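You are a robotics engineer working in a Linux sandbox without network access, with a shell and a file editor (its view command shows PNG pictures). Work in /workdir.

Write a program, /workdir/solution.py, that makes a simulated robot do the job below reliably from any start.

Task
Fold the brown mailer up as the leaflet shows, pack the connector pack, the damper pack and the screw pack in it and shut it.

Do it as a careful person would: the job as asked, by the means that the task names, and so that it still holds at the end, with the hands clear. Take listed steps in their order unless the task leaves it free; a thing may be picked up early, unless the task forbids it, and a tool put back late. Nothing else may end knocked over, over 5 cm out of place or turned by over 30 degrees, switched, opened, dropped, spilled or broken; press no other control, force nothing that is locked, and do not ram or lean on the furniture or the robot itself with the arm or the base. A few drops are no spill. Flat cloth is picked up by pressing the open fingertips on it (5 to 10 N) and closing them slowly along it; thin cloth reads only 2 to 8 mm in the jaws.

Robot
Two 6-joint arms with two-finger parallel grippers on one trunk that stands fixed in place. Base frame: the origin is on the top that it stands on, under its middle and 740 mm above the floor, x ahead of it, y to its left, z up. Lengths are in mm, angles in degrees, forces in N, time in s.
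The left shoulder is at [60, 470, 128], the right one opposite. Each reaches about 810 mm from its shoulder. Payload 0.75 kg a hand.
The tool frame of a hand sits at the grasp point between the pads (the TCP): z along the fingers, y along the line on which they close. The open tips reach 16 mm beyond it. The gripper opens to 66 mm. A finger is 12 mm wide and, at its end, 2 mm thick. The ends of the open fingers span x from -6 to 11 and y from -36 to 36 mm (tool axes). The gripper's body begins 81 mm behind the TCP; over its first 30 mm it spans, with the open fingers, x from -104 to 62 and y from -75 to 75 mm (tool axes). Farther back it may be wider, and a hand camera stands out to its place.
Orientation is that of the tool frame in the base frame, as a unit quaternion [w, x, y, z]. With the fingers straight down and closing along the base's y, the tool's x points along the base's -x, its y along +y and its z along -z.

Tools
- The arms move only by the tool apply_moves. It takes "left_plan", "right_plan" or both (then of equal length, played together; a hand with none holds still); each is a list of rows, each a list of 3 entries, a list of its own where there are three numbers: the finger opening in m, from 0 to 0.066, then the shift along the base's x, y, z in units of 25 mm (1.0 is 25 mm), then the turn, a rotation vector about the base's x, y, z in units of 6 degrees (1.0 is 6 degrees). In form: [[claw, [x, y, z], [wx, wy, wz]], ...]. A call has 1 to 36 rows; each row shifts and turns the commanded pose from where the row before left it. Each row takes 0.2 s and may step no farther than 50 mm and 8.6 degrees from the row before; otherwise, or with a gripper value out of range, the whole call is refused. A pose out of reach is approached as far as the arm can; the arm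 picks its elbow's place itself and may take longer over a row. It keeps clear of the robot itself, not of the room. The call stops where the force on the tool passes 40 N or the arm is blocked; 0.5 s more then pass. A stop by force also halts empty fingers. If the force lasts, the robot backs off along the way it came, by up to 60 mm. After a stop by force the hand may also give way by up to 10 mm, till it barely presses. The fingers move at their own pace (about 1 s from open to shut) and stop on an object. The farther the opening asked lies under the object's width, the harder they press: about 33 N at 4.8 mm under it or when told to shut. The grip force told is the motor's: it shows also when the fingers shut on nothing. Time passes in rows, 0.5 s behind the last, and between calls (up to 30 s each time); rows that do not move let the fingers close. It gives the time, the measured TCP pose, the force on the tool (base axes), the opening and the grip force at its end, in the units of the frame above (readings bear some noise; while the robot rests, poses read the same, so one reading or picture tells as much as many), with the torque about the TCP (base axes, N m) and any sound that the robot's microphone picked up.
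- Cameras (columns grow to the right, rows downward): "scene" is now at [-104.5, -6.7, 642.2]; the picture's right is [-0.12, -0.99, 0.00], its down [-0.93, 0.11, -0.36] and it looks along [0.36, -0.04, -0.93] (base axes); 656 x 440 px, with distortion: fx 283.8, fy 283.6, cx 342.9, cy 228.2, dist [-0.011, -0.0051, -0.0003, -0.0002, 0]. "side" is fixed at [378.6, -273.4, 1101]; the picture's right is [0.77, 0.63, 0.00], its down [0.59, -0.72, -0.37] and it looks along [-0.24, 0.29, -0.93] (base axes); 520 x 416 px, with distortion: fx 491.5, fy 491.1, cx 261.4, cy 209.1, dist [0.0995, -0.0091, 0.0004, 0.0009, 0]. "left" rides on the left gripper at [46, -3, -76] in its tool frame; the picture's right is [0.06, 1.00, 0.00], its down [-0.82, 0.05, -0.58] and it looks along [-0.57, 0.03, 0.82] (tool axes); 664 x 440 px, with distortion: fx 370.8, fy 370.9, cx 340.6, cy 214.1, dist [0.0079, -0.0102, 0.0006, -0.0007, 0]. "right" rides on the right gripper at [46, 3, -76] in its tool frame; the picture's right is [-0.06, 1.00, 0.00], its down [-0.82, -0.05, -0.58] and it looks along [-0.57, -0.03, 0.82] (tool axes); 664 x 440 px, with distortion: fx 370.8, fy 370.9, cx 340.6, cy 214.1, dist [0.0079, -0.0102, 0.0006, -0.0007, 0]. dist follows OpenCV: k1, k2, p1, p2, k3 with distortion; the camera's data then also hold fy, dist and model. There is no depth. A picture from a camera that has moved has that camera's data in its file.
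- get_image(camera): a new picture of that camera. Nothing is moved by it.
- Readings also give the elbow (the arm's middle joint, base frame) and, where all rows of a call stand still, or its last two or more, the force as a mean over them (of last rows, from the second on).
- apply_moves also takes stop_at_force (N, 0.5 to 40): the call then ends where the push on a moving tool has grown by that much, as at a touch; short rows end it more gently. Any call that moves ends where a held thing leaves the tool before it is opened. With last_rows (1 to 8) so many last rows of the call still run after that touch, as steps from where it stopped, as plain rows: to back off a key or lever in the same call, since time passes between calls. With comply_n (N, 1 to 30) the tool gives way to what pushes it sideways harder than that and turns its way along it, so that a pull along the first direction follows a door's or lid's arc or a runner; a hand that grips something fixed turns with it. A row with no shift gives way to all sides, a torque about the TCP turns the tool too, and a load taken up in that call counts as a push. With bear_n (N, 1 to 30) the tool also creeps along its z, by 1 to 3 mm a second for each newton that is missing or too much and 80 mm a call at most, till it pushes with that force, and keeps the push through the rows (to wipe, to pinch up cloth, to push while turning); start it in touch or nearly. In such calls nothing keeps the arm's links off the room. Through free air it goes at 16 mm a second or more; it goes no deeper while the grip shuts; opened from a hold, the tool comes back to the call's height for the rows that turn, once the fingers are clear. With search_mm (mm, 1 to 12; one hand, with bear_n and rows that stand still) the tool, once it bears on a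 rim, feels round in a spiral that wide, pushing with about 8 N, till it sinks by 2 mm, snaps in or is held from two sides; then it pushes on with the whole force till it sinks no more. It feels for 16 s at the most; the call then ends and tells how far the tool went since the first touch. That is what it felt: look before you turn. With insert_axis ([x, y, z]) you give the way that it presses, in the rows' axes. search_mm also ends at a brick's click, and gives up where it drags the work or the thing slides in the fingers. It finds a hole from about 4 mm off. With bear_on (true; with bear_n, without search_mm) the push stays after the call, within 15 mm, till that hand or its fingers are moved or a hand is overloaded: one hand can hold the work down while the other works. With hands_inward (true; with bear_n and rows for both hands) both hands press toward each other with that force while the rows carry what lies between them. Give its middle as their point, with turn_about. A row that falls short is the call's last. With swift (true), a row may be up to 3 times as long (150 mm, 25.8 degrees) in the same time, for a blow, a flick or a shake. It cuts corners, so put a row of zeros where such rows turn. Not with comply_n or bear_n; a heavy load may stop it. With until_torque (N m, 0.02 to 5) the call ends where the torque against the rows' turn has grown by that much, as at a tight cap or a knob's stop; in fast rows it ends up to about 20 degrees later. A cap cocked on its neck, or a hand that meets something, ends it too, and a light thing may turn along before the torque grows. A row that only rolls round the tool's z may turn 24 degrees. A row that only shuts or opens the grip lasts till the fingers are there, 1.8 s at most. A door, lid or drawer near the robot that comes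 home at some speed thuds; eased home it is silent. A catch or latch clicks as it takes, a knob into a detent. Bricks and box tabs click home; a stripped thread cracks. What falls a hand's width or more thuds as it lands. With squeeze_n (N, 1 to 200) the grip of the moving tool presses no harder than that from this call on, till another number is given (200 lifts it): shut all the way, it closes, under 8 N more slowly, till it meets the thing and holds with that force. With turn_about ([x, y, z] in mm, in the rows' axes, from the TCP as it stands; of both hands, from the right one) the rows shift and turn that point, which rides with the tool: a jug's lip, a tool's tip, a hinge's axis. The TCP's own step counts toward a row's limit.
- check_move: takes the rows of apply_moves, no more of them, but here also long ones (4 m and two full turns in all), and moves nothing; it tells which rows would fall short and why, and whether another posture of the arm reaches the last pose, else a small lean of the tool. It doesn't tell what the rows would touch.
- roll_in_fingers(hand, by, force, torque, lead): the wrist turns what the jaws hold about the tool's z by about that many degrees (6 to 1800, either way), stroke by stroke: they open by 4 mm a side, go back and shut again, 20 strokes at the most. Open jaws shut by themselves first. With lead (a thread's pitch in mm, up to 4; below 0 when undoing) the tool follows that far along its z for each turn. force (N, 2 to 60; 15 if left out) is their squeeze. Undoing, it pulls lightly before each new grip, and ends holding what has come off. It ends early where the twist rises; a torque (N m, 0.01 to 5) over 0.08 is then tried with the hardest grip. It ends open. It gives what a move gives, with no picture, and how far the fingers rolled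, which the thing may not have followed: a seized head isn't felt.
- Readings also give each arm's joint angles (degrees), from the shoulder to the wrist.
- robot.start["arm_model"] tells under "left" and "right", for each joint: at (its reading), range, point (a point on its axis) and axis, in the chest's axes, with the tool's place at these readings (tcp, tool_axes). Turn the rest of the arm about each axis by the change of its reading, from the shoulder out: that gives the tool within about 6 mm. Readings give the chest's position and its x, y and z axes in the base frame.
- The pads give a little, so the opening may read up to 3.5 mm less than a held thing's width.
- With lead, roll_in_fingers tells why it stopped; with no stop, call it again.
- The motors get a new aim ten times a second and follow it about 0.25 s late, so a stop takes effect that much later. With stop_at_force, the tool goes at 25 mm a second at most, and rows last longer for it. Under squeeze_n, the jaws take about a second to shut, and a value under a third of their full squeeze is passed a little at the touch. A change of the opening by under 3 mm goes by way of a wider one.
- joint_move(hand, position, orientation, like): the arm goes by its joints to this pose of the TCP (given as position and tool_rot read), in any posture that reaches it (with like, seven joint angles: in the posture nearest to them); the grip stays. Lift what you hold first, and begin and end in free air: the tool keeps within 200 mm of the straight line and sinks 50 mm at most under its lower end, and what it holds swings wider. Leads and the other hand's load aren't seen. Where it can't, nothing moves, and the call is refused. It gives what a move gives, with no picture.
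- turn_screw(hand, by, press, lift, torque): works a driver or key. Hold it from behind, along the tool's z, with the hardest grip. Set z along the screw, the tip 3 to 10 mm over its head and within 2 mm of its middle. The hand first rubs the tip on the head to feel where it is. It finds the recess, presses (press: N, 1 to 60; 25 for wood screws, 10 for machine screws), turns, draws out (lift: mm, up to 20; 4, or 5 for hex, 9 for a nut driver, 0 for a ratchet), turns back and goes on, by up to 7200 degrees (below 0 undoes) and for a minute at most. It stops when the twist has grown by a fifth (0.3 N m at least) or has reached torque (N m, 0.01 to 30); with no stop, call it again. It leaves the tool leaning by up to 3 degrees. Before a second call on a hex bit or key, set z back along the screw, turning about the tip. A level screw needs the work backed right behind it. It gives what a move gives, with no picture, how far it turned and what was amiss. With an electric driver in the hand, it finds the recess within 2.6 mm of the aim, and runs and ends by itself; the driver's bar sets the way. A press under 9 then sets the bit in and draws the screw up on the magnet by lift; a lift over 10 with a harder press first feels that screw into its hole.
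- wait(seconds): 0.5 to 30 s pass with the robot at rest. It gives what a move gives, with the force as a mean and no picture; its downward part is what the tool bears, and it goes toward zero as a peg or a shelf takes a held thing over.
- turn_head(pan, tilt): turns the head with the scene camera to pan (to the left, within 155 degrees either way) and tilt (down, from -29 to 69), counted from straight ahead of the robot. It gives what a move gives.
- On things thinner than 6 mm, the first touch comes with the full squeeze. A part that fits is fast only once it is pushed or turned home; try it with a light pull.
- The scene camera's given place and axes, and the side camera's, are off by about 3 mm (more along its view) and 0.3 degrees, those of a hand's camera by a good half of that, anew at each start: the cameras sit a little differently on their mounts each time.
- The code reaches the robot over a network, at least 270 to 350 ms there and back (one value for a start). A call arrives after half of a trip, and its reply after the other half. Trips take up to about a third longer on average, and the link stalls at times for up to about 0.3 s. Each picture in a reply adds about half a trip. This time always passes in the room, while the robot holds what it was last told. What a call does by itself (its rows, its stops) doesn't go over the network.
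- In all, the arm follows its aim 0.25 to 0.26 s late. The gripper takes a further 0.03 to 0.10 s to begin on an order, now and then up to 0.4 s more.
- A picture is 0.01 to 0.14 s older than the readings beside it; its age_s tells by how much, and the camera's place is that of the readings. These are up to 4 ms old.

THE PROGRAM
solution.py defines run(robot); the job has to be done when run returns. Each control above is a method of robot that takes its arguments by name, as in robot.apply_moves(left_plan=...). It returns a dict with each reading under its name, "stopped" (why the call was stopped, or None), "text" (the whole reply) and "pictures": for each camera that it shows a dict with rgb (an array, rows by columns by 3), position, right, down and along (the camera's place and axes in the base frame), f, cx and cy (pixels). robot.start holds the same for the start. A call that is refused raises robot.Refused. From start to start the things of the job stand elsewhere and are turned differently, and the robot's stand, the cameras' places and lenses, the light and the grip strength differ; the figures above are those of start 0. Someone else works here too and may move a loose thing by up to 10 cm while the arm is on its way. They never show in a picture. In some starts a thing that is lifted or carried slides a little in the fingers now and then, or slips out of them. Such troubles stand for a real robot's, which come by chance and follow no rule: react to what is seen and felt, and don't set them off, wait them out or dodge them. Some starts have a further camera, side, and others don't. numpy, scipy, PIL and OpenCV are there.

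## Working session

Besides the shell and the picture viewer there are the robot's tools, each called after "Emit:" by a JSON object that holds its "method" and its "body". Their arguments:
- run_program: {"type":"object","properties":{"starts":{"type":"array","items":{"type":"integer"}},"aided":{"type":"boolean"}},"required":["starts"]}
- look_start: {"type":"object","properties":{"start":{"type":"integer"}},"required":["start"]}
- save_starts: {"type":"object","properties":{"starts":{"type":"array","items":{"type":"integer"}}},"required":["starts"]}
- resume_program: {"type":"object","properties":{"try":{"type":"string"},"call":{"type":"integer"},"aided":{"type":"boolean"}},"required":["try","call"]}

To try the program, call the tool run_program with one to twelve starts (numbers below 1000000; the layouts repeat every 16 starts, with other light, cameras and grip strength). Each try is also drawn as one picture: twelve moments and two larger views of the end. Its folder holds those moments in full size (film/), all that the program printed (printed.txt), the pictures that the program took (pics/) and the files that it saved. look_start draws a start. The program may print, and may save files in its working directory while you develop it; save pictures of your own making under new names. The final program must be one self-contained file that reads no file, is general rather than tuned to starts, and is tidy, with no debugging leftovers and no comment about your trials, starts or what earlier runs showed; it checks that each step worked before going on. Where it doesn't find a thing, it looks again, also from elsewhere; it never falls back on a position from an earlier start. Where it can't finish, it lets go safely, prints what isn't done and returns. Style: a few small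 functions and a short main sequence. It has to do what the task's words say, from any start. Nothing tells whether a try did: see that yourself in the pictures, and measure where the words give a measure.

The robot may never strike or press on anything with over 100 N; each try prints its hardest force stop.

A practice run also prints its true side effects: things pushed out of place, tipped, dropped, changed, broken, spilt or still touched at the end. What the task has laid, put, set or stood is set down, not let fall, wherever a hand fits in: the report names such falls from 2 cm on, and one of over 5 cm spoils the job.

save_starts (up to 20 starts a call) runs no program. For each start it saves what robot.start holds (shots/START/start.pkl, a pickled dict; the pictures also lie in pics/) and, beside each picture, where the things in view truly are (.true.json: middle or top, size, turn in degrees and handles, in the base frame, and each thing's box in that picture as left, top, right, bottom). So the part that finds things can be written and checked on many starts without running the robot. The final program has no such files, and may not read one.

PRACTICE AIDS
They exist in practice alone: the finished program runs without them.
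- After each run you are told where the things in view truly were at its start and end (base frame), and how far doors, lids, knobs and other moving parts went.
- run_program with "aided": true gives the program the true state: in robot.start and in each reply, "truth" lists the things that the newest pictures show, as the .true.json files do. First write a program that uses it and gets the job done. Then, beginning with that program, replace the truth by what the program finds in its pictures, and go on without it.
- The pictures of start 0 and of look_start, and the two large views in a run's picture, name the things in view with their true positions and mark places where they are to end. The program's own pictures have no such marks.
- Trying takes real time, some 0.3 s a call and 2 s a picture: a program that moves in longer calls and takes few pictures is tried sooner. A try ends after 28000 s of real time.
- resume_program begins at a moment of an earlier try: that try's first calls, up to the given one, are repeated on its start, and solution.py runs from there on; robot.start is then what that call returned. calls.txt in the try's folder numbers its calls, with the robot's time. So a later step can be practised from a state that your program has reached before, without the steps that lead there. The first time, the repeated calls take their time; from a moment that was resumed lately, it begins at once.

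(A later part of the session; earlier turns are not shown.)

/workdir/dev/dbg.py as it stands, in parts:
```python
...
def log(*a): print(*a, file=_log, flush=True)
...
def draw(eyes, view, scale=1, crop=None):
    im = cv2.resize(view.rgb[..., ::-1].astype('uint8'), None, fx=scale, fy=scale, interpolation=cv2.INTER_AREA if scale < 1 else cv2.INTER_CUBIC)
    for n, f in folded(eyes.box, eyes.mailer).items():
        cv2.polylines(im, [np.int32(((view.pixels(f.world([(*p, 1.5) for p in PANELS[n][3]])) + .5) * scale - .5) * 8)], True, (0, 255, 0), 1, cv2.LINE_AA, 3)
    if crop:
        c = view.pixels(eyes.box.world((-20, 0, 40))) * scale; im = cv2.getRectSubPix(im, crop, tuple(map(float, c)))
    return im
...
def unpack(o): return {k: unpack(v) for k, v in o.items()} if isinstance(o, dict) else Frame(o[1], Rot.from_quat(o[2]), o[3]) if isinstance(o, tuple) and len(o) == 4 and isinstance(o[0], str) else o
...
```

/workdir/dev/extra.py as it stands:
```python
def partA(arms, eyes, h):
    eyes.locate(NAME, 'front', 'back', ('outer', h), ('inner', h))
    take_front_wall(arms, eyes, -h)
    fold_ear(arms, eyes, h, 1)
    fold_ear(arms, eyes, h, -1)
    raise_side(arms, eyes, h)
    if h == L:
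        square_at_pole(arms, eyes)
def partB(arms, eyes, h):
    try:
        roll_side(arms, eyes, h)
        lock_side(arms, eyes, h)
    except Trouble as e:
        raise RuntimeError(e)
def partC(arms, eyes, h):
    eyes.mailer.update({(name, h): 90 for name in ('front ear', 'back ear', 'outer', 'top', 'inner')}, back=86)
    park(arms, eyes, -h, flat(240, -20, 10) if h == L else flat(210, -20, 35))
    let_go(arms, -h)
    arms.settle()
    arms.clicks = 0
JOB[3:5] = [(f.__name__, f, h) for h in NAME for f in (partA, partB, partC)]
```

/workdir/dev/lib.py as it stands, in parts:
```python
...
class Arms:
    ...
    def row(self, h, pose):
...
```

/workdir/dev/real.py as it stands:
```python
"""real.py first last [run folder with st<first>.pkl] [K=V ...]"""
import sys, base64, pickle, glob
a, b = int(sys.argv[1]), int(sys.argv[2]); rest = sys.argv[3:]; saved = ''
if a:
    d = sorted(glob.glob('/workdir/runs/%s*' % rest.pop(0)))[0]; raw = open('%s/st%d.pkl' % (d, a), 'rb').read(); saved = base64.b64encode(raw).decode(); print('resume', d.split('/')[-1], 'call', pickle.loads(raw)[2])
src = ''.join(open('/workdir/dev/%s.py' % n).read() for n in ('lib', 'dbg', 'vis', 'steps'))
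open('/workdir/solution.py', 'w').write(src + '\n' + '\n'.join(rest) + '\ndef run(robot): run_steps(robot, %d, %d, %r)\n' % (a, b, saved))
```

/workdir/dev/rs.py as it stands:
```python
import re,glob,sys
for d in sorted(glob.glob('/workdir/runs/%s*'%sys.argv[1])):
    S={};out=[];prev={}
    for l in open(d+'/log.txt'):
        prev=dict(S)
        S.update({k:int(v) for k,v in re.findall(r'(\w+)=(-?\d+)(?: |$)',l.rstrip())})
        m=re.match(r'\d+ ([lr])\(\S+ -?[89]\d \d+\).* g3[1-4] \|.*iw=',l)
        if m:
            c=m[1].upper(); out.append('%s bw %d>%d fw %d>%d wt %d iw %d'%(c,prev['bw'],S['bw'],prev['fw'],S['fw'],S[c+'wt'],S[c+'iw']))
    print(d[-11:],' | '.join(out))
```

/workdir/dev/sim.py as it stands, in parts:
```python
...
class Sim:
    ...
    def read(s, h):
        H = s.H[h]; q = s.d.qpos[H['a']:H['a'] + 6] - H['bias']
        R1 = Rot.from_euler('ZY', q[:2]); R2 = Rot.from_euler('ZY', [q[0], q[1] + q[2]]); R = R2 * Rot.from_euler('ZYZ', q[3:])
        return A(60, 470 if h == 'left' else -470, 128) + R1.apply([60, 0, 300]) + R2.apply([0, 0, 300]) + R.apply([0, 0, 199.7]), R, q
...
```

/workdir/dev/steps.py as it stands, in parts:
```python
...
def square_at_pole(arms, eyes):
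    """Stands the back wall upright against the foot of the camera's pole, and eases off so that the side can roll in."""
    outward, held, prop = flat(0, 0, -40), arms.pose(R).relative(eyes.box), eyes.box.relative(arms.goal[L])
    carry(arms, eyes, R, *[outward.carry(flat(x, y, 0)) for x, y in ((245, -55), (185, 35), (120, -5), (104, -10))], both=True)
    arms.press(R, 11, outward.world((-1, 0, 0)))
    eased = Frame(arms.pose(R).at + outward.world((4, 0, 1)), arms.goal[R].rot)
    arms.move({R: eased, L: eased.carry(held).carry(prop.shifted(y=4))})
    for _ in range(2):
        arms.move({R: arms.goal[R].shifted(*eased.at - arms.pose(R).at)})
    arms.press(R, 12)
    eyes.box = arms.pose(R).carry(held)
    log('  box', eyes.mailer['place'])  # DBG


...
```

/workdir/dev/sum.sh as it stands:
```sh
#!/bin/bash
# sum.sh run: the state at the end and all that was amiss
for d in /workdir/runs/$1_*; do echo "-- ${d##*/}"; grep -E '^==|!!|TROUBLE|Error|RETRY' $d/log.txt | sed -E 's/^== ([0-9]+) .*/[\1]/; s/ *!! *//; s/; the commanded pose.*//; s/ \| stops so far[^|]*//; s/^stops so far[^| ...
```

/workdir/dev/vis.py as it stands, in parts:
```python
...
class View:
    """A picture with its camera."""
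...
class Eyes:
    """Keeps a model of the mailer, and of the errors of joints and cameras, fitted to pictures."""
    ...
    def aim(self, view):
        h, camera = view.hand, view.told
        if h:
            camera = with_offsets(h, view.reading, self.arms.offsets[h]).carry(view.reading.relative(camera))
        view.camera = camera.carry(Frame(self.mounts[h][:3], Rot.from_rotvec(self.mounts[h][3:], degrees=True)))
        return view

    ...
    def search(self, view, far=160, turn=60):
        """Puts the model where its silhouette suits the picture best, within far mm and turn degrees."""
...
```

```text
truly, at the start (base frame, mm): brown mailer middle [175.0, -96.0, 2.0], turned 64.0 degrees; connector pack middle [141.0, 306.0, 28.0], turned 81.0 degrees; brown mailer inside top [171.0, -94.0, 3.0], turned 64.0 degrees; damper pack middle [219.0, 295.0, 23.0], turned 86.0 degrees; screw pack middle [63.0, 317.0, 22.0], turned 76.0 degrees; parts board middle [138.0, 306.0, 6.0], turned 82.0 degrees; brown mailer left front ear middle [202.0, -244.0, 2.0], turned to -0.0 degrees (shut 90.0, open 0.0); brown mailer right inner wall middle [262.0, 83.0, 2.0], turned to 0.0 degrees (shut 90.0, open 0.0); brown mailer right wall top middle [247.0, 52.0, 2.0], turned to 0.0 degrees (shut 90.0, open 0.0); brown mailer front wall middle [256.0, -136.0, 2.0], turned to 0.0 degrees (shut 90.0, open 0.0); brown mailer left inner wall middle [87.0, -275.0, 2.0], turned to 0.0 degrees (shut 90.0, open 0.0); brown mailer right back ear middle [148.0, 52.0, 2.0], turned to 0.0 degrees (shut 90.0, open 0.0); brown mailer right outer wall middle [232.0, 21.0, 2.0], turned to -0.0 degrees (shut 90.0, open 0.0); brown mailer left wall top middle [102.0, -244.0, 2.0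], turned to 0.0 degrees (shut 90.0, open 0.0); brown mailer left outer wall middle [118.0, -213.0, 2.0], turned to -0.0 degrees (shut 90.0, open 0.0); brown mailer right lid wing middle [61.0, 82.0, 2.0], turned to 0.0 degrees (shut 90.0, open 0.0)
truly, at the end (base frame, mm): brown mailer middle [113.0, -15.0, 2.0], turned 90.0 degrees; connector pack middle [109.0, -61.0, 19.0], turned -179.0 degrees; brown mailer inside top [109.0, -15.0, 3.0], turned 90.0 degrees; damper pack middle [108.0, -10.0, 14.0], turned 180.0 degrees; screw pack middle [112.0, 38.0, 13.0], turned 180.0 degrees; parts board middle [138.0, 306.0, 6.0], turned 82.0 degrees; brown mailer left front ear middle [147.0, -110.0, 33.0], turned to 89.5 degrees (shut 90.0, open 0.0); brown mailer left wall top middle [113.0, -110.0, 64.0], turned to 92.9 degrees (shut 90.0, open 0.0); brown mailer right front ear middle [146.0, 81.0, 33.0], turned to 89.5 degrees (shut 90.0, open 0.0); brown mailer left outer wall middle [113.0, -113.0, 33.0], turned to 89.6 degrees (shut 90.0, open 0.0); brown mailer left inner wall middle [113.0, -106.0, 33.0], turned to 86.4 degrees (shut 90.0, open 0.0); brown mailer right wall top middle [112.0, 81.0, 64.0], turned to 92.4 degrees (shut 90.0, open 0.0); brown mailer left lid wing middle [111.0, -102.0, 39.0], turned to 89.0 degrees (shut 90.0, open 0.0); brown mailer right outer wall middle [112.0, 84.0, 33.0], turned to 89.6 degrees (shut 90.0, open 0.0); brown mailer right inner wall middle [112.0, 77.0, 33.0], turned to 87.0 degrees (shut 90.0, open 0.0); brown mailer right lid wing middle [110.0, 73.0, 39.0], turned to 89.0 degrees (shut 90.0, open 0.0)
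truly, parts that move: brown mailer left front ear turns from 90 (shut) to 0 (open) degrees: -0 at the start, -1.4 to 163.9 on the way, 89.5 at the end; brown mailer right inner wall turns from 90 (shut) to 0 (open) degrees: 0 at the start, 0 to 100.4 on the way, 87 at the end; brown mailer right wall top turns from 90 (shut) to 0 (open) degrees: 0 at the start, 0 to 99.2 on the way, 92.4 at the end; brown mailer front wall turns from 90 (shut) to 0 (open) degrees: 0 at the start, 0 to 96.5 on the way, 86.9 at the end; brown mailer left inner wall turns from 90 (shut) to 0 (open) degrees: 0 at the start, 0 to 102.3 on the way, 86.4 at the end; brown mailer right back ear turns from 90 (shut) to 0 (open) degrees: 0 at the start, 0 to 126.7 on the way, 89.5 at the end; brown mailer right outer wall turns from 90 (shut) to 0 (open) degrees: -0 at the start, -1 to 90.5 on the way, 89.6 at the end; brown mailer left wall top turns from 90 (shut) to 0 (open) degrees: 0 at the start, 0 to 99.1 on the way, 92.9 at the end

start 58: the program ran to its end; ended at 593 s after 319 calls; force stops 0; side effects: none; picture: runs/059_start58/film.png
truly, at the start (base frame, mm): brown mailer middle [165.0, -93.0, 2.0], turned 55.0 degrees; connector pack middle [158.0, 262.0, 28.0], turned 86.0 degrees; brown mailer inside top [162.0, -91.0, 3.0], turned 55.0 degrees; damper pack middle [236.0, 257.0, 23.0], turned 91.0 degrees; screw pack middle [79.0, 267.0, 22.0], turned 81.0 degrees; brown mailer right front ear middle [308.0, -45.0, 2.0], turned to -0.0 degrees (shut 90.0, open 0.0); brown mailer right outer wall middle [240.0, 13.0, 2.0], turned to -0.0 degrees (shut 90.0, open 0.0); brown mailer right wall top middle [260.0, 42.0, 2.0], turned to 0.0 degrees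 (shut 90.0, open 0.0); brown mailer right inner wall middle [279.0, 70.0, 2.0], turned to 0.0 degrees (shut 90.0, open 0.0); brown mailer right back ear middle [162.0, 57.0, 2.0], turned to 0.0 degrees (shut 90.0, open 0.0); brown mailer front wall middle [239.0, -145.0, 2.0], turned to 0.0 degrees (shut 90.0, open 0.0); brown mailer back wall middle [91.0, -41.0, 2.0], turned to -0.0 degrees (shut 90.0, open 0.0); brown mailer right lid wing middle [81.0, 100.0, 2.0], turned to 0.0 degrees (shut 90.0, open 0.0); brown mailer lid middle [18.0, 9.0, 2.0], turned to -0.0 degrees (shut 90.0, open 0.0); brown mailer left front ear middle [169.0, -244.0, 2.0], turned to -0.0 degrees (shut 90.0, open 0.0); brown mailer left outer wall middle [91.0, -200.0, 2.0], turned to -0.0 degrees (shut 90.0, open 0.0)
truly, at the end (base frame, mm): brown mailer middle [112.0, -14.0, 2.0], turned 90.0 degrees; connector pack middle [110.0, -61.0, 19.0], turned -179.0 degrees; brown mailer inside top [108.0, -14.0, 3.0], turned 90.0 degrees; damper pack middle [109.0, -16.0, 14.0], turned 180.0 degrees; screw pack middle [110.0, 37.0, 13.0], turned 179.0 degrees; parts board middle [155.0, 262.0, 6.0], turned 87.0 degrees; brown mailer left front ear middle [146.0, -109.0, 33.0], turned to 89.5 degrees (shut 90.0, open 0.0); brown mailer left wall top middle [112.0, -109.0, 64.0], turned to 92.7 degrees (shut 90.0, open 0.0); brown mailer right front ear middle [146.0, 81.0, 33.0], turned to 89.5 degrees (shut 90.0, open 0.0); brown mailer left outer wall middle [112.0, -112.0, 33.0], turned to 89.6 degrees (shut 90.0, open 0.0); brown mailer right wall top middle [111.0, 81.0, 64.0], turned to 93.3 degrees (shut 90.0, open 0.0); brown mailer left inner wall middle [112.0, -105.0, 33.0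], turned to 86.6 degrees (shut 90.0, open 0.0); brown mailer left lid wing middle [109.0, -101.0, 39.0], turned to 89.0 degrees (shut 90.0, open 0.0); brown mailer right outer wall middle [111.0, 85.0, 33.0], turned to 89.6 degrees (shut 90.0, open 0.0); brown mailer right inner wall middle [111.0, 77.0, 33.0], turned to 86.0 degrees (shut 90.0, open 0.0); brown mailer right lid wing middle [108.0, 73.0, 39.0], turned to 89.0 degrees (shut 90.0, open 0.0)
truly, parts that move: brown mailer right front ear turns from 90 (shut) to 0 (open) degrees: -0 at the start, -0.4 to 164.7 on the way, 89.5 at the end; brown mailer right outer wall turns from 90 (shut) to 0 (open) degrees: -0 at the start, -0.5 to 90.5 on the way, 89.6 at the end; brown mailer right wall top turns from 90 (shut) to 0 (open) degrees: 0 at the start, 0 to 99.1 on the way, 93.3 at the end; brown mailer right inner wall turns from 90 (shut) to 0 (open) degrees: 0 at the start, 0 to 100.1 on the way, 86 at the end; brown mailer right back ear turns from 90 (shut) to 0 (open) degrees: 0 at the start, -0.4 to 90.1 on the way, 89.5 at the end; brown mailer front wall turns from 90 (shut) to 0 (open) degrees: 0 at the start, 0 to 98 on the way, 86.8 at the end; brown mailer back wall turns from 90 (shut) to 0 (open) degrees: -0 at the start, -0.2 to 134.4 on the way, 88.7 at the end; brown mailer right lid wing turns from 90 (shut) to 0 (open) degrees: 0 at the start, 0 to 95.2 on the way, 89 at the end

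start 59: the program ran to its end; ended at 597 s after 319 calls; force stops 0; side effects: none; picture: runs/059_start59/film.png
truly, at the start (base frame, mm): brown mailer middle [179.0, -80.0, 2.0], turned 110.0 degrees; connector pack middle [100.0, 315.0, 28.0], turned 89.0 degrees; brown mailer inside top [175.0, -81.0, 3.0], turned 110.0 degrees; damper pack middle [179.0, 315.0, 23.0], turned 94.0 degrees; screw pack middle [21.0, 314.0, 22.0], turned 84.0 degrees; brown mailer left inner wall middle [248.0, -267.0, 2.0], turned to 0.0 degrees (shut 90.0, open 0.0); brown mailer left wall top middle [236.0, -234.0, 2.0], turned to 0.0 degrees (shut 90.0, open 0.0); brown mailer left outer wall middle [224.0, -202.0, 2.0], turned to -0.0 degrees (shut 90.0, open 0.0); brown mailer left front ear middle [304.0, -163.0, 2.0], turned to -0.0 degrees (shut 90.0, open 0.0); brown mailer left back ear middle [137.0, -224.0, 2.0], turned to 0.0 degrees (shut 90.0, open 0.0); parts board middle [97.0, 315.0, 6.0], turned 90.0 degrees
truly, at the end (base frame, mm): brown mailer middle [113.0, -15.0, 2.0], turned 90.0 degrees; connector pack middle [108.0, -64.0, 19.0], turned 180.0 degrees; brown mailer inside top [109.0, -15.0, 3.0], turned 90.0 degrees; screw pack middle [107.0, 35.0, 13.0], turned 179.0 degrees; brown mailer left front ear middle [148.0, -110.0, 33.0], turned to 89.5 degrees (shut 90.0, open 0.0); brown mailer left wall top middle [113.0, -110.0, 64.0], turned to 92.6 degrees (shut 90.0, open 0.0); parts board middle [97.0, 315.0, 6.0], turned 90.0 degrees; brown mailer right front ear middle [147.0, 80.0, 33.0], turned to 89.5 degrees (shut 90.0, open 0.0); brown mailer left outer wall middle [114.0, -114.0, 33.0], turned to 89.6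 degrees (shut 90.0, open 0.0); brown mailer right wall top middle [113.0, 80.0, 64.0], turned to 92.6 degrees (shut 90.0, open 0.0); brown mailer left inner wall middle [113.0, -107.0, 33.0], turned to 86.7 degrees (shut 90.0, open 0.0); brown mailer left lid wing middle [111.0, -103.0, 39.0], turned to 89.0 degrees (shut 90.0, open 0.0); brown mailer right outer wall middle [113.0, 83.0, 33.0], turned to 89.6 degrees (shut 90.0, open 0.0); brown mailer right inner wall middle [113.0, 76.0, 33.0], turned to 86.7 degrees (shut 90.0, open 0.0); brown mailer right lid wing middle [110.0, 72.0, 39.0], turned to 89.0 degrees (shut 90.0, open 0.0); brown mailer left back ear middle [80.0, -110.0, 32.0], turned to 89.5 degrees (shut 90.0, open 0.0)
truly, parts that move: brown mailer left inner wall turns from 90 (shut) to 0 (open) degrees: 0 at the start, 0 to 108.2 on the way, 86.7 at the end; brown mailer left wall top turns from 90 (shut) to 0 (open) degrees: 0 at the start, 0 to 99.1 on the way, 92.6 at the end; brown mailer left outer wall turns from 90 (shut) to 0 (open) degrees: -0 at the start, -0 to 90.4 on the way, 89.6 at the end; brown mailer left front ear turns from 90 (shut) to 0 (open) degrees: -0 at the start, -0.9 to 161.9 on the way, 89.5 at the end; brown mailer left back ear turns from 90 (shut) to 0 (open) degrees: 0 at the start, -3.1 to 159 on the way, 89.5 at the end; brown mailer front wall turns from 90 (shut) to 0 (open) degrees: 0 at the start, 0 to 98.5 on the way, 87.1 at the end; brown mailer right front ear turns from 90 (shut) to 0 (open) degrees: -0 at the start, -0.8 to 164.5 on the way, 89.5 at the end; brown mailer right inner wall turns from 90 (shut) to 0 (open) degrees: 0 at the start, 0 to 109.3 on the way, 86.7 at the end
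```

```bash
cd /workdir/dev; bash sum.sh 059 | sed 's/heard: click, click/cc/g'; python rs.py 059
```

```text
-- 059_start48
[0] [1] [2] [3] stopped in row 3 (left hand): the held thing left the tool stopped in row 3 (left hand): the held thing left the tool cc [4] cc [5] [6] [7] [8] [9] == end call 316 Lbe=90 Lfe=90 Liw=86 Llw=89 Low=90 Lwt=93 Rbe=90 Rfe=90 Riw=87 Rlw=89 Row=90 Rwt=93 bw=88 fw=87 lid=94 tf=85 box=115,-14,2/0/0 
-- 059_start49
[0] [1] [2] [3] stopped in row 3 (left hand): the held thing left the tool stopped in row 3 (left hand): the held thing left the tool cc [4] stopped in row 3 (right hand): the held thing left the tool cc [5] [6] [7] [8] [9] joints {1: array([-73.9, -28.7, 137. ,  -7.4,  27.6,  27. ])} == end call 322 Lbe=90 Lfe=90 Liw=86 Llw=89 Low=90 Lwt=93 Rbe=90 Rfe=90 Riw=86 Rlw=89 Row=90 Rwt=93 bw=88 fw=88 lid=94 tf=85 box=116,-13,2/0/0 
-- 059_start50
[0] [1] [2] [3] stopped in row 3 (left hand): the held thing left the tool stopped in row 3 (left hand): the held thing left the tool cc [4] cc [5] [6] [7] [8] [9] joints {1: array([-68.6, -29.7, 135.1,  -9. ,  31.7,  24.8])} == end call 325 Lbe=90 Lfe=90 Liw=87 Llw=89 Low=90 Lwt=92 Rbe=90 Rfe=90 Riw=88 Rlw=89 Row=90 Rwt=92 bw=88 fw=87 lid=94 tf=85 box=114,-16,2/0/0 
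-- 059_start51
[0] [1] [2] [3] stopped in row 3 (left hand): the held thing left the tool cc [4] stopped in row 3 (right hand): the held thing left the tool cc [5] [6] [7] [8] RETRY the card is not between the fingers RETRY the card is not between the fingers RETRY the card is not between the fingers TROUBLE gave up == end call 341 Lbe=90 Lfe=90 Liw=86 Low=90 Lwt=93 Rbe=90 Rfe=90 Riw=86 Row=90 Rwt=93 bw=90 fw=87 lid=-14 box=265,-10,2/24/0 
-- 059_start52
[0] [1] [2] [3] joints {-1: array([ 59.1, -12.2, 149.9, -45.9,  13.1, 107.8])} stopped in row 3 (left hand): the held thing left the tool stopped in row 3 (left hand): the held thing left the tool cc [4] stopped in row 3 (right hand): the held thing left the tool cc [5] [6] [7] [8] [9] == end call 321 Lbe=90 Lfe=90 Liw=87 Llw=89 Low=90 Lwt=92 Rbe=90 Rfe=90 Riw=87 Rlw=89 Row=90 Rwt=92 bw=88 fw=87 lid=95 tf=84 box=112,-16,2/-1/0 
-- 059_start53
[0] [1] joints {1: array([-69.4,  35.2,  84.2,  -1.8,  13.8,   2.9])} joints {1: array([-69.4,  37.9,  85. ,  -2. ,  10.3,   3.1])} joints {1: array([-69.4,  38.1,  85. ,  -2. ,  10.1,   3.1])} joints {1: array([-69.4,  38.3,  85. ,  -2. ,   9.8,   3.1])} joints {1: array([-69.4,  38.3,  85. ,  -2. ,   9.8,   3.1])} joints {1: array([-69.4,  38.3,  85. ,  -2. ,   9.8,   3.1])} joints {1: array([-69.4,  35.7,  84. ,  -1.8,  12.2,   2.9])} [2] [3] stopped in row 3 (left hand): the held thing left the tool RETRY the tabs did not click home joints {-1: array([ 84.7, -14.2, 150.4,  -4.4,   9.6,  46.3])} RETRY the tabs did not click home joints {-1: array([ 86.8, -15.4, 151.5, -10.8,   9.9,  54.7])} RETRY the tabs did not click home TROUBLE gave up == end call 247 Lbe=76 Lfe=84 Liw=71 Low=45 Lwt=36 bw=80 fw=67 lid=-11 box=83,-87,2/-46/0 
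-- 059_start54
[0] [1] [2] [3] stopped in row 3 (left hand): the held thing left the tool cc [4] stopped in row 3 (right hand): the held thing left the tool cc [5] [6] [7] [8] [9] == end call 323 Lbe=90 Lfe=90 Liw=86 Llw=89 Low=90 Lwt=93 Rbe=90 Rfe=90 Riw=87 Rlw=89 Row=90 Rwt=93 bw=89 fw=87 lid=93 tf=86 box=112,-14,2/0/0 
-- 059_start55
[0] [1] [2] [3] stopped in row 3 (left hand): the held thing left the tool cc [4] stopped in row 3 (right hand): the held thing left the tool cc [5] [6] [7] [8] [9] == end call 307 Lbe=90 Lfe=90 Liw=87 Llw=89 Low=90 Lwt=92 Rbe=90 Rfe=90 Riw=87 Rlw=89 Row=90 Rwt=93 bw=89 fw=86 lid=94 tf=86 box=112,-17,2/-2/0 
-- 059_start56
[0] [1] [2] [3] stopped in row 3 (left hand): the held thing left the tool cc [4] stopped in row 3 (right hand): the held thing left the tool stopped in row 3 (right hand): the held thing left the tool cc [5] [6] [7] [8] [9] joints {1: array([-69. , -29.6, 135.1,  -9.8,  32.2,  22.4])} == end call 322 Lbe=90 Lfe=90 Liw=87 Llw=89 Low=90 Lwt=92 Rbe=90 Rfe=90 Riw=86 Rlw=89 Row=90 Rwt=93 bw=88 fw=87 lid=94 tf=85 box=115,-16,2/-2/0 
-- 059_start57
[0] [1] [2] [3] stopped in row 3 (left hand): the held thing left the tool cc [4] stopped in row 3 (right hand): the held thing left the tool stopped in row 1 (right hand): the held thing left the tool cc [5] [6] [7] [8] [9] == end call 318 Lbe=90 Lfe=90 Liw=87 Llw=89 Low=90 Lwt=92 Rbe=90 Rfe=90 Riw=86 Rlw=89 Row=90 Rwt=93 bw=90 fw=87 lid=92 tf=87 box=113,-15,2/0/0 
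-- 059_start58
[0] [1] [2] [3] stopped in row 3 (left hand): the held thing left the tool cc [4] stopped in row 3 (right hand): the held thing left the tool cc [5] [6] [7] [8] [9] joints {1: array([-67.1, -29.7, 135.2, -12.7,  33.4,  20.3])} == end call 319 Lbe=90 Lfe=90 Liw=86 Llw=89 Low=90 Lwt=93 Rbe=90 Rfe=90 Riw=87 Rlw=89 Row=90 Rwt=93 bw=89 fw=87 lid=94 tf=86 box=112,-14,2/0/0 
-- 059_start59
[0] [1] [2] [3] stopped in row 3 (left hand): the held thing left the tool stopped in row 3 (left hand): the held thing left the tool cc [4] stopped in row 3 (right hand): the held thing left the tool cc [5] [6] [7] [8] [9] == end call 319 Lbe=90 Lfe=90 Liw=87 Llw=89 Low=90 Lwt=93 Rbe=90 Rfe=90 Riw=87 Rlw=89 Row=90 Rwt=93 bw=89 fw=87 lid=93 tf=86 box=113,-15,2/0/0 
059_start48 L bw 88>88 fw 87>87 wt 99 iw 54 | R bw 90>90 fw 87>87 wt 99 iw 57
059_start49 L bw 45>87 fw 88>88 wt 99 iw 55 | R bw 88>88 fw 88>88 wt 99 iw 58
059_start50 L bw 90>87 fw 88>88 wt 99 iw 56 | R bw 88>88 fw 88>88 wt 99 iw 58
059_start51 L bw 50>90 fw 88>88 wt 99 iw 55 | R bw 91>91 fw 86>86 wt 99 iw 59
059_start52 R bw 89>89 fw 87>87 wt 99 iw 58
059_start53 
059_start54 L bw 89>89 fw 89>89 wt 99 iw 55 | R bw 90>90 fw 86>86 wt 99 iw 56
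059_start55 L bw 47>89 fw 87>87 wt 99 iw 55 | R bw 89>89 fw 85>85 wt 99 iw 58
059_start56 L bw 88>88 fw 88>88 wt 99 iw 57 | R bw 88>88 fw 87>87 wt 99 iw 59
059_start57 L bw 46>91 fw 89>89 wt 99 iw 55 | R bw 89>89 fw 86>86 wt 99 iw 58
059_start58 L bw 88>88 fw 89>89 wt 99 iw 56 | R bw 89>89 fw 88>88 wt 99 iw 56
059_start59 L bw 88>88 fw 88>88 wt 99 iw 55 | R bw 89>89 fw 88>88 wt 99 iw 58
```

```bash
cd /workdir/dev; sed -n '/^== 8/,$p' ../runs/059_start51/log.txt | cut -c1-150 | head -16; grep see ../runs/059_start51/log.txt | tail -4; for n in 52 53; do echo $n; grep -B9 -A5 -m1 '^  box' ../runs/059_start$n/log.txt | sed -E 's/ r[0-9]+ / /g' | cut -c1-160; done;  grep -A2 '^  box' ../runs/059_start53/log.txt | tail -7 | cut -c1-150; grep 'tf ' ../runs/059_*/log.txt | grep 'lid.*tf' | sed -E 's/.*start([0-9]+).*\] lid/\1 lid/' | awk '{printf "%s%s", $0, (NR%4?" | ":"\n")}'
```

```text
== 8 bend the tuck flap call 267 Lbe=90 Lfe=90 Liw=86 Low=90 Lwt=93 Rbe=90 Rfe=90 Riw=86 Row=90 Rwt=93 bw=90 fw=87 lid=-14 box=215,-14,2/35/0
  see 24 [212.9 -13.2  35.8] err [-2.1  0.8  0.8] lid 8(-14) q 0.81 0.09 0.69
494 l(60 83 81) e(0 -1 -1) r0 F(-1 -1 2) g40 | 
498 l(59 59 33) e(1 -2 1) r1 F(1 3 1) g2 | 
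499 l(59 58 33) e(1 -2 1) r1 F(0 1 1) g2 | 
500 l(59 59 34) e(0 -2 -1) r1 F(0 0 -1) g2 | 
502 l(57 59 35) e(-1 -2 0) r0 F(-1 2 -1) g2 | box=265,-11,2/23/0
503 l(58 60 33) e(0 -3 3) r1 F(0 2 6) g2 | box=266,-12,2/23/0
504 l(58 59 33) e(0 -3 5) r1 F(-1 4 11) g2 | 
  see 25 [262.6 -11.6  24. ] err [-3.4  0.4  1. ] lid 3(-14) tf 17(0) q 0.80 0.81
510 r(-40 -90 226) e(-2 2 2) r0 F(0 0 2) g59 | box=266,-13,2/23/0
511 r(-46 -59 206) e(-1 0 1) r0 F(0 0 2) g59 | 
514 r(-46 -58 205) e(-1 0 0) r0 F(0 0 1) g0 | 
RETRY the card is not between the fingers
516 l(58 60 32) e(0 0 -1) r0 F(0 1 -1) g20 | 
518 l(59 85 83) e(0 1 -3) r0 F(0 -3 -1) g20 | 
  see 26 [262.8 -11.7  24. ] err [-3.2  1.3  1. ] lid 3(-14) q 0.83 0.79 0.83
  see 27 [261.6  -9.8  24.8] err [-3.4  0.2  0.8] lid 3(-14) tf 19(0) q 0.80 0.77
  see 28 [261.9  -9.6  24.7] err [-3.1  1.4  0.7] lid 2(-14) q 0.83 0.78 0.82
  see 29 [261.6  -8.7  24.8] err [-3.4  1.3  0.8] lid 2(-14) tf 19(0) q 0.79 0.81
52
206 r(61 -54 32) e(0 1 0) F(0 -1 -1) g2 | box=280,-60,2/-25/0
211 l(6 94 104) e(4 5 -2) F(4 0 -1) g0 r(61 -55 30) e(7 3 -2) F(6 0 1) g2 | box=78,-76,2/-42/0
212 r(60 -55 30) e(9 3 -2) F(7 -1 1) g2 | fw=89
213 r(60 -55 30) e(11 4 -2) F(8 -2 4) g2 | 
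214 r(59 -55 30) e(12 4 -2) F(11 -6 10) g2 | fw=91
215 r(61 -55 30) e(0 0 -1) F(-2 1 1) g2 l(9 95 106) e(0 1 1) F(-3 2 -1) g0 | Liw=4 bw=89 fw=88 box=80,-77,2/-42/0
216 r(61 -55 30) e(1 0 -2) F(-1 2 0) g2 | 
217 r(61 -55 30) e(2 0 -3) F(0 1 -2) g2 | box=80,-79,2/-42/0
218 r(60 -56 30) e(2 0 2) F(4 -7 18) g2 | Lwt=4 box=80,-78,2/-41/0
  box [ 80.5 -81.1 -40.4]
224 l(13 86 17) e(1 1 5) F(1 -1 2) g35 | Liw=55 Lwt=99 tabL(64.1 6.9)
   !! stopped in row 3 (left hand): the held thing left the tool; the commanded pose is now the measured one
226 l(11 90 23) e(-2 -4 3) F(1 0 1) g22 | Liw=76 Lwt=88 box=80,-76,3/-41/1 tabL(74.7 4.6)
227 l(11 91 21) e(-2 -4 1) F(-1 -2 0) g22 | box=80,-76,2/-41/1
   !! stopped in row 3 (left hand): the held thing left the tool; the commanded pose is now the measured one
53
205 l(0 84 103) e(2 3 -3) F(5 -1 -1) g0 r(51 -65 31) e(4 1 -1) F(4 0 2) g2 | box=89,-75,2/-40/0
206 r(50 -65 31) e(6 1 -1) F(6 -4 6) g2 | 
207 r(50 -65 31) e(7 2 -1) F(8 -5 8) g2 | fw=90 box=88,-74,2/-40/0
208 r(49 -65 31) e(7 2 -1) F(9 -7 10) g2 | Lwt=8 box=88,-73,2/-40/0
209 r(49 -65 31) e(9 3 -1) F(10 -6 10) g2 | box=88,-72,2/-40/0
210 r(50 -65 31) e(0 -1 -1) F(-2 1 -1) g2 l(2 88 107) e(-1 1 0) F(-2 1 0) g0 | Liw=4 Lwt=5 fw=88 box=89,-75,2/-40/0
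211 r(50 -66 31) e(0 -2 -1) F(-2 2 -1) g2 | box=90,-75,2/-40/0
212 r(50 -65 32) e(1 -2 -1) F(1 -1 -1) g2 | box=91,-75,2/-40/0
213 r(51 -65 30) e(0 0 3) F(3 -8 18) g2 | box=91,-72,2/-40/0
  box [ 78.3 -73.9 -40. ]
219 l(3 77 17) e(2 0 5) F(-1 -1 2) g33 | Liw=87 Lwt=68 bw=83 box=92,-72,2/-40/0 tabL(65.2 10.1)
   !! stopped in row 3 (left hand): the held thing left the tool; the commanded pose is now the measured one
220 l(1 82 18) e(0 -5 -2) F(0 0 1) g22 | Liw=99 Lwt=66 box=92,-71,2/-40/0 tabL(76.6 6.7)
222 l(0 83 19) e(-1 -3 -1) F(-2 0 -1) g22 | Liw=101 box=93,-71,2/-40/0 tabL(78.1 6.3)
224 l(-1 86 25) e(-2 -1 -7) F(1 -2 -3) g16 | Liw=108 Lwt=64 box=92,-71,2/-40/0 tabL(82.8 5.5)
  box [ 72.4 -75.9 -39.4]
307 l(4 79 16) e(2 0 4) r1 F(1 -1 1) g32 | Liw=102 Lwt=55 bw=86 box=84,-75,2/-39/0 tabL(68.5 11.4)
309 l(1 87 20) e(-1 -2 0) r0 F(1 -1 -2) g22 | Liw=115 tabL(82.2 6.5)
--
  box [ 70.1 -75.6 -39.6]
402 l(5 79 17) e(3 1 5) r1 F(1 0 2) g32 | Liw=105 Low=88 Lwt=53 bw=90 tabL(68.8 11.5)
404 l(2 87 19) e(-1 -2 -1) r0 F(-1 -1 -3) g22 | Liw=118 Low=90 box=82,-74,2/-39/0 tabL(83.7 6.4)
48 lid -11(-13) tf -3(0) q 0.93 0.79 | 48 lid -7(-10) tf 56(56) q 0.94 0.85 0.70 | 48 lid -7(-10) tf 53(56) q 0.94 0.84 0.64 | 48 lid 84(94) tf 84(85) q 0.94 0.88 0.58
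49 lid -10(-13) tf -1(0) q 0.91 0.85 | 49 lid -9(-12) tf 44(59) q 0.94 0.82 0.72 | 49 lid -9(-12) tf 42(59) q 0.93 0.84 0.73 | 49 lid 85(94) tf 106(85) q 0.94 0.84 0.57
50 lid -11(-13) tf -3(0) q 0.91 0.72 | 50 lid -9(-12) tf 44(59) q 0.93 0.89 0.68 | 50 lid -9(-12) tf 43(59) q 0.93 0.90 0.67 | 50 lid 84(94) tf 84(85) q 0.93 0.86 0.62
51 lid 3(-14) tf 17(0) q 0.80 0.81 | 51 lid 3(-14) tf 19(0) q 0.80 0.77 | 51 lid 2(-14) tf 19(0) q 0.79 0.81 | 52 lid -11(-13) tf -2(0) q 0.83 0.53
52 lid -9(-11) tf 46(57) q 0.93 0.90 0.73 | 52 lid -9(-11) tf 47(57) q 0.93 0.90 0.76 | 52 lid 84(95) tf 83(84) q 0.90 0.90 0.62 | 54 lid -9(-13) tf -3(0) q 0.93 0.76
54 lid -7(-12) tf 48(60) q 0.94 0.90 0.69 | 54 lid -7(-12) tf 49(60) q 0.95 0.90 0.80 | 54 lid 84(93) tf 84(86) q 0.92 0.87 0.68 | 55 lid -10(-13) tf -3(0) q 0.91 0.75
55 lid -7(-12) tf 46(59) q 0.94 0.90 0.67 | 55 lid -7(-12) tf 43(59) q 0.93 0.89 0.68 | 55 lid 82(94) tf 101(86) q 0.91 0.85 0.57 | 56 lid -12(-13) tf -2(0) q 0.93 0.76
56 lid -9(-11) tf 46(56) q 0.94 0.88 0.69 | 56 lid -9(-11) tf 45(56) q 0.93 0.85 0.71 | 56 lid 84(94) tf 84(85) q 0.93 0.90 0.68 | 57 lid -4(-12) tf -17(0) q 0.87 0.78
57 lid -4(-9) tf 40(60) q 0.93 0.89 0.70 | 57 lid -4(-9) tf 38(60) q 0.93 0.90 0.71 | 57 lid 85(92) tf 84(87) q 0.92 0.91 0.64 | 58 lid -11(-13) tf -2(0) q 0.92 0.48
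58 lid -8(-11) tf 42(55) q 0.93 0.90 0.25 | 58 lid -9(-11) tf 42(55) q 0.91 0.90 0.40 | 58 lid 85(94) tf 84(86) q 0.92 0.90 0.50 | 59 lid -10(-14) tf -4(0) q 0.92 0.86
59 lid -8(-12) tf 50(57) q 0.94 0.89 0.76 | 59 lid -8(-12) tf 50(57) q 0.94 0.90 0.76 | 59 lid 86(93) tf 102(86) q 0.93 0.87 0.68 | 
```

```bash
cd /workdir/dev; for d in ../runs/059_*; do echo -n "${d: -2} "; sed -n '/see 1 /,+1p' $d/log.txt | tr '\n' ' ' | sed -E 's/array//g; s/ +/ /g; s/.*err/err/' | cut -c1-230; echo; done; grep 'see' ../runs/059_start53/log.txt | head -14 | cut -c1-130; grep 'see' ../runs/059_start51/log.txt | head -26 | cut -c1-130
```

```text
48 err [4.5 3.4 0.1] q 0.92 12 l(-8 132 159) e(2 1 -1) r0 F(0 0 1) g66 r(88 -90 159) e(0 -1 -1) r0 F(2 1 0) g66 | 

49 err [ 0.8 -0.4 -0.2] q 0.91 12 l(-12 126 157) e(0 0 -3) r0 F(0 0 2) g66 r(87 -94 159) e(0 0 -1) r0 F(3 3 0) g66 | 

50 err [-3.4 -1.8 -0. ] q 0.90 12 l(88 90 160) e(0 3 0) r0 F(1 2 0) g66 r(-25 -127 159) e(0 -2 -1) r0 F(2 -1 -1) g66 | 

51 err [-3.2 -1.2 1. ] q 0.90 0.87 0.66 0.85 0.85 0.79 0.79 0.84 0.82 0.89 0.87 0.91 0.83 339 {1: ([ 1.4, -0.6, 0.8, -2.5, 1.7, 0.4]), -1: ([-0. , -0.6, 0.8, 2.3, -2. , 0.6])} 

52 err [ 2.4 -3.3 -0.1] q 0.89 11 l(79 96 160) e(0 1 0) r0 F(0 2 0) g66 r(-2 -131 161) e(0 -1 1) r0 F(3 -2 -1) g66 | 

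53 err [ 2.8 2. -0.2] q 0.92 12 l(-2 129 160) e(-1 0 0) r1 F(-2 2 1) g66 r(80 -96 158) e(0 0 -2) r0 F(3 1 0) g66 | 

54 err [ 0.3 1.3 -0.3] q 0.91 11 l(6 127 159) e(-2 -1 -1) r0 F(-2 3 0) g66 r(70 -105 160) e(1 0 0) r0 F(2 2 0) g66 | 

55 err [3.7 2.4 0.1] q 0.90 0.60 0.87 0.85 0.86 0.73 0.79 0.66 0.82 0.87 0.83 0.80 0.67 342 {1: ([ 0.5, -0.3, -0.1, -1.3, -0.6, -2.8]), -1: ([-1.2, -0.6, -0.1, 5. , -1. , 0.1])} 

56 err [5.5 3.4 0.3] q 0.89 11 l(91 97 159) e(1 2 -1) r0 F(1 0 1) g66 r(-4 -126 159) e(0 -1 -1) r0 F(2 0 -1) g66 | 

57 err [ 3. -2.2 0.1] q 0.92 12 l(-12 125 161) e(1 0 1) r1 F(-1 2 0) g66 r(91 -92 160) e(-1 -1 0) r0 F(2 1 0) g66 | 

58 err [-1.5 0.8 0.1] q 0.91 12 l(-38 121 159) e(0 0 -1) r0 F(-2 2 0) g66 r(101 -75 159) e(1 0 -1) r0 F(2 2 -1) g66 | 

59 err [4.3 2.8 0.1] q 0.88 12 l(84 101 159) e(0 1 -1) r0 F(0 3 -1) g66 r(1 -127 159) e(0 -2 -1) r0 F(2 -1 0) g66 | 

  see 0 [178.5 -44.   -3.5] err [26.5 64.  16.5] q 0.22
  see 1 [ 154.8 -106.   -20.2] err [ 2.8  2.  -0.2] q 0.92
  see 2 [ 141.9 -108.2  -20.1] err [-10.1  -0.2  -0.1] q 0.91 0.76 0.79 0.86 0.85 0.69 0.82 0.79 0.82 0.82 0.83 0.90 0.81
  see 3 [ 142.  -108.   -20.1] err [-10.    0.   -0.1] q 0.92 0.74 0.80
  see 4 [ 274.1 -127.1  -20.2] err [-10.9  -1.1  -0.2] q 0.90 0.59 0.62
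  see 5 [ 288.8 -205.8  -17.9] err [-11.2   0.2   0.1] fw 49(50) q 0.96 0.61 0.66
  see 6 [ 288.8 -205.8  -18. ] err [-11.2   0.2   0. ] fw 48(50) bw 1(-0) q 0.95 0.62 0.62
  see 7 [ 281.1 -151.3  -90.9] err [-10.9   0.7   0.1] fw 68(67) q 0.95 0.45
  see 8 [ 284.7 -153.1  -92.4] err [-11.3   0.9  -0.4] bw 65(64) q 0.93 0.67 0.73
  see 9 [ 284.6 -152.8  -92.5] err [-11.4   1.2  -0.5] fw 65(67) bw 65(64) Low 1(-1) Liw -2(0) q 0.93 0.65 0.73
  see 10 [242.9 -69.2 -25.1] err [-10.1  -0.2  -0.1] bw 61(60) lid -15(-14) q 0.94 0.64
  see 11 [244.3 -69.1 -25.9] err [-10.7  -0.1   0.1] bw 61(60) Lfe 91(84) q 0.94 0.62
  see 12 [ 237.2 -114.   -24.9] err [-10.8   0.    0.1] bw 60(60) lid -15(-14) q 0.94 0.49
  see 13 [ 237.2 -113.7  -24.6] err [-10.8   0.3   0.4] bw 46(45) Lbe 62(67) q 0.94 0.55
  see 0 [186.4 -30.8 -12. ] err [ 7.4 -1.8  0. ] q 0.91
  see 1 [175.8 -30.2 -11. ] err [-3.2 -1.2  1. ] q 0.90 0.87 0.66 0.85 0.85 0.79 0.79 0.84 0.82 0.89 0.87 0.91 0.83
  see 2 [175.7 -30.  -11. ] err [-3.3 -1.   1. ] q 0.90 0.81 0.51
  see 3 [ 282.4 -116.6  -16.6] err [-1.6  1.4  0.4] q 0.90 0.68 0.67
  see 4 [ 296.6 -143.1  -18.4] err [-1.4  1.9  0.6] q 0.92 0.64 0.67
  see 5 [ 287.5 -210.   -18.6] err [-0.5  2.   0.4] fw 47(48) q 0.96 0.76 0.68
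  see 6 [ 287.6 -210.2  -18.5] err [-0.4  1.8  0.5] fw 47(48) bw -0(-0) q 0.95 0.75 0.69
  see 7 [ 292.6 -148.7  -90.1] err [-0.4  2.3  0.9] fw 67(67) q 0.95 0.62
  see 8 [ 294.3 -151.4  -92.1] err [-1.7  1.6  0.9] bw 64(64) q 0.93 0.63 0.72
  see 9 [ 294.9 -151.2  -92. ] err [-1.1  1.8  1. ] fw 66(67) bw 64(64) Low -2(-1) Liw 3(0) q 0.94 0.76 0.76
  see 10 [241.7 -69.  -25.1] err [-2.3  0.   0.9] bw 62(61) lid -16(-15) q 0.93 0.73
  see 11 [243.7 -68.3 -25.8] err [-1.3  0.7  0.2] bw 61(61) Lfe 88(84) q 0.92 0.66
  see 12 [ 239.1 -116.2  -24.6] err [-0.9 -0.2  0.4] bw 61(60) lid -16(-15) q 0.93 0.58
  see 13 [ 238.5 -115.4  -24.2] err [-1.5  0.6  0.8] bw 47(46) Lbe 62(67) q 0.94 0.57
  see 14 [279.7 -59.1 -24.6] err [-3.3  0.9  0.4] bw 51(51) lid -16(-15) q 0.94 0.79
  see 15 [240.7 -18.2   9. ] err [-2.3  0.8  1. ] fw 90(88) bw 92(91) Row -1(1) Riw 2(-0) q 0.96 0.91 0.46
  see 16 [241.5 -70.7  24.4] err [-0.5 -0.7  0.4] bw 91(91) lid -14(-13) q 0.93 0.69
  see 17 [241.7 -71.6  24.5] err [-0.3 -1.6  0.5] bw 91(91) Rfe 44(84) q 0.89 0.63
  see 18 [236.9 -23.2  25.6] err [-3.1  0.8  0.6] bw 93(91) lid -17(-13) q 0.91 0.62
  see 19 [237.6 -24.5  25.5] err [-2.4 -0.5  0.5] bw 93(91) Rbe 75(164) q 0.91 0.49
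  see 20 [279.9 -60.9  24.4] err [-2.1  0.1  1.4] bw 93(91) lid -17(-14) q 0.88 0.68
  see 21 [210.1 -16.1  35.7] err [-1.9  0.9  0.7] lid -7(-14) q 0.95 0.70
  see 22 [214.1 -17.4  34.2] err [-1.9  0.6  1.2] lid -8(-14) q 0.95 0.62
  see 23 [213.9 -17.5  34.2] err [-2.1  0.5  1.2] lid -8(-14) q 0.95 0.64
  see 24 [212.9 -13.2  35.8] err [-2.1  0.8  0.8] lid 8(-14) q 0.81 0.09 0.69
  see 25 [262.6 -11.6  24. ] err [-3.4  0.4  1. ] lid 3(-14) tf 17(0) q 0.80 0.81
```

```bash
cd /workdir/dev; python - <<'E'
import re,glob,numpy as np
A=[]
for d in sorted(glob.glob('/workdir/runs/05[19]_*')):
    L=[l for l in open(d+'/log.txt') if ' see ' in l]
    i=[k for k,l in enumerate(L) if len(l.split(' q ')[1].split())>8][0]
    e=lambda l:[float(x) for x in re.search(r'err \[(.*?)\]',l)[1].split()]
    A.append(e(L[i-1])+e(L[i]))
A=np.array(A); np.set_printoptions(precision=1,suppress=True,linewidth=200); print(A.mean(0),A.std(0)); print(A[:,3])
E
sed -i 's/arms.press(R, 11, outward.world((-1, 0, 0)))/arms.press(R, 18, outward.world((-1, 0, .2)))/' steps.py; python real.py 3 4 059_start53 "SNAP=None" "$(cat extra.py)"
```

```text
[ 1.3  0.3 -0.1 -0.1  0.3 -0.1] [2.9 2.5 0.2 3.5 1.5 0.5]
[ -2.9  -1.9  -2.2   3.3  -0.2   4.2  -1.5  -0.4   3.   -2.2   4.7   2.1   0.5  -4.4  -3.9  -3.2   3.6 -10.1   0.8   3.7   4.8  -0.9   1.7  -0.8]
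resume 059_start53 call 69
```

View /workdir/runs/059_start51/film.png

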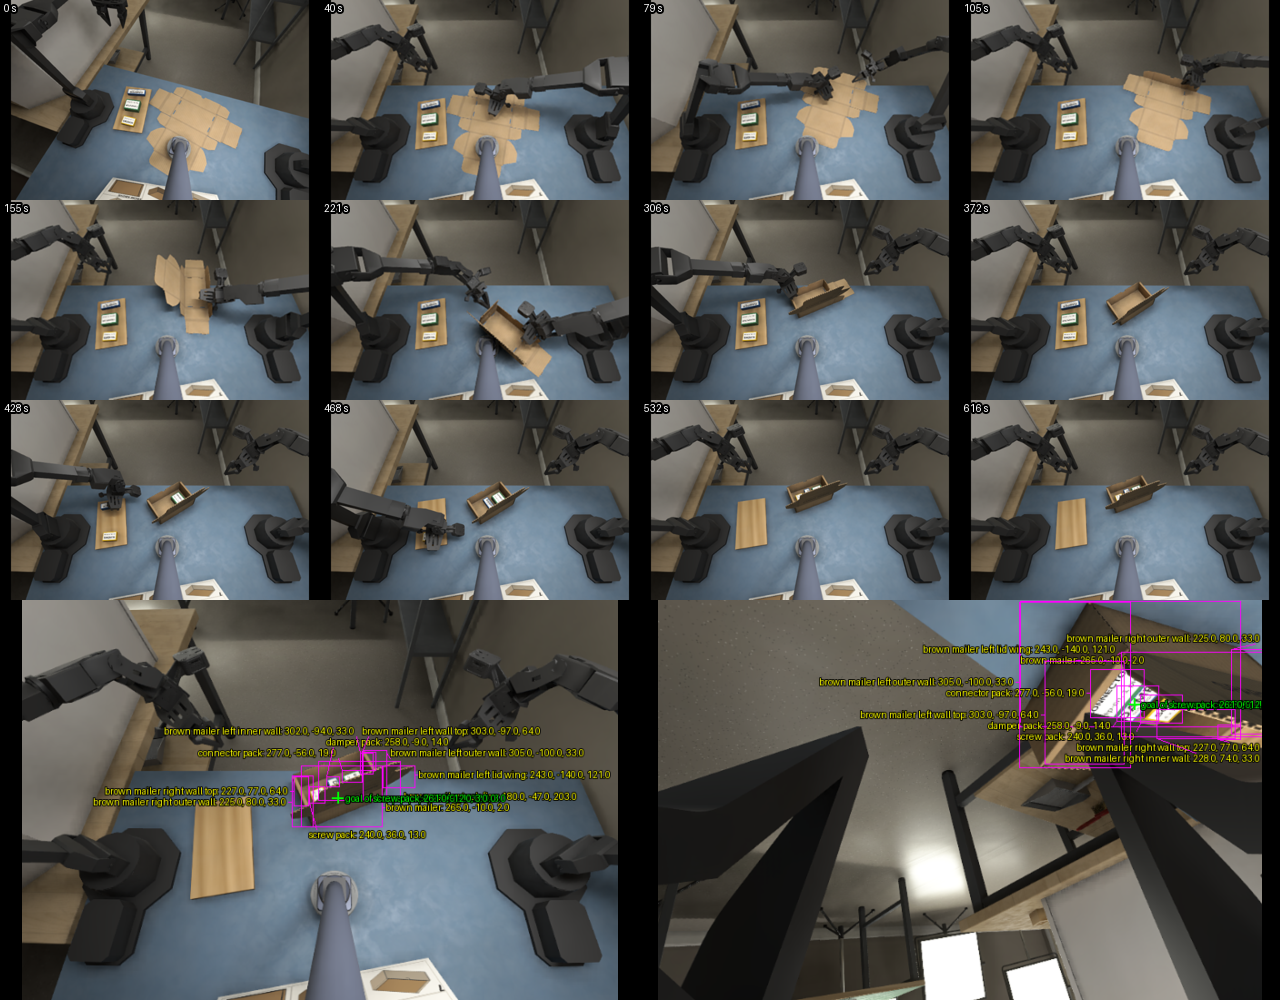

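```bash
cd /workdir/dev; cat > ov.py <<'E'
import sys, os, glob, types
os.chdir('/tmp')
for n in ('lib','dbg','vis'): exec(open('/workdir/dev/%s.py'%n).read())
def load(path):
    d=pickle.load(open(path,'rb')); arms=types.SimpleNamespace(offsets=d['offsets']); e=Eyes(arms); e.mounts=d['mounts']; e.mailer=dict(d['after'])
    return d,e,[e.aim(View(p,h,unpack(r))) for p,h,r in d['views']]
if __name__=='__main__':
    rows=[]
    for k in sys.argv[2:]:
        d,e,V=load('/workdir/runs/%s/see%02d.pkl'%(sys.argv[1],int(k))); row=[]
        for v in V:
            v.rgb=255*(v.rgb/255)**.6; v.rgb[v.dark>0]*=(1,1,1.6); v.rgb=np.clip(v.rgb,0,255)
            row.append(cv2.resize(draw(e,v,1),(500,330)) if v.hand else draw(e,v,2.5,(500,330)))
        rows.append(np.hstack(row+[row[0]*0]*(3-len(row))))
    cv2.imwrite('/tmp/ov.png',np.vstack(rows))
E
python ov.py 059_start51 23 24 25
```

```text
(no output)
```

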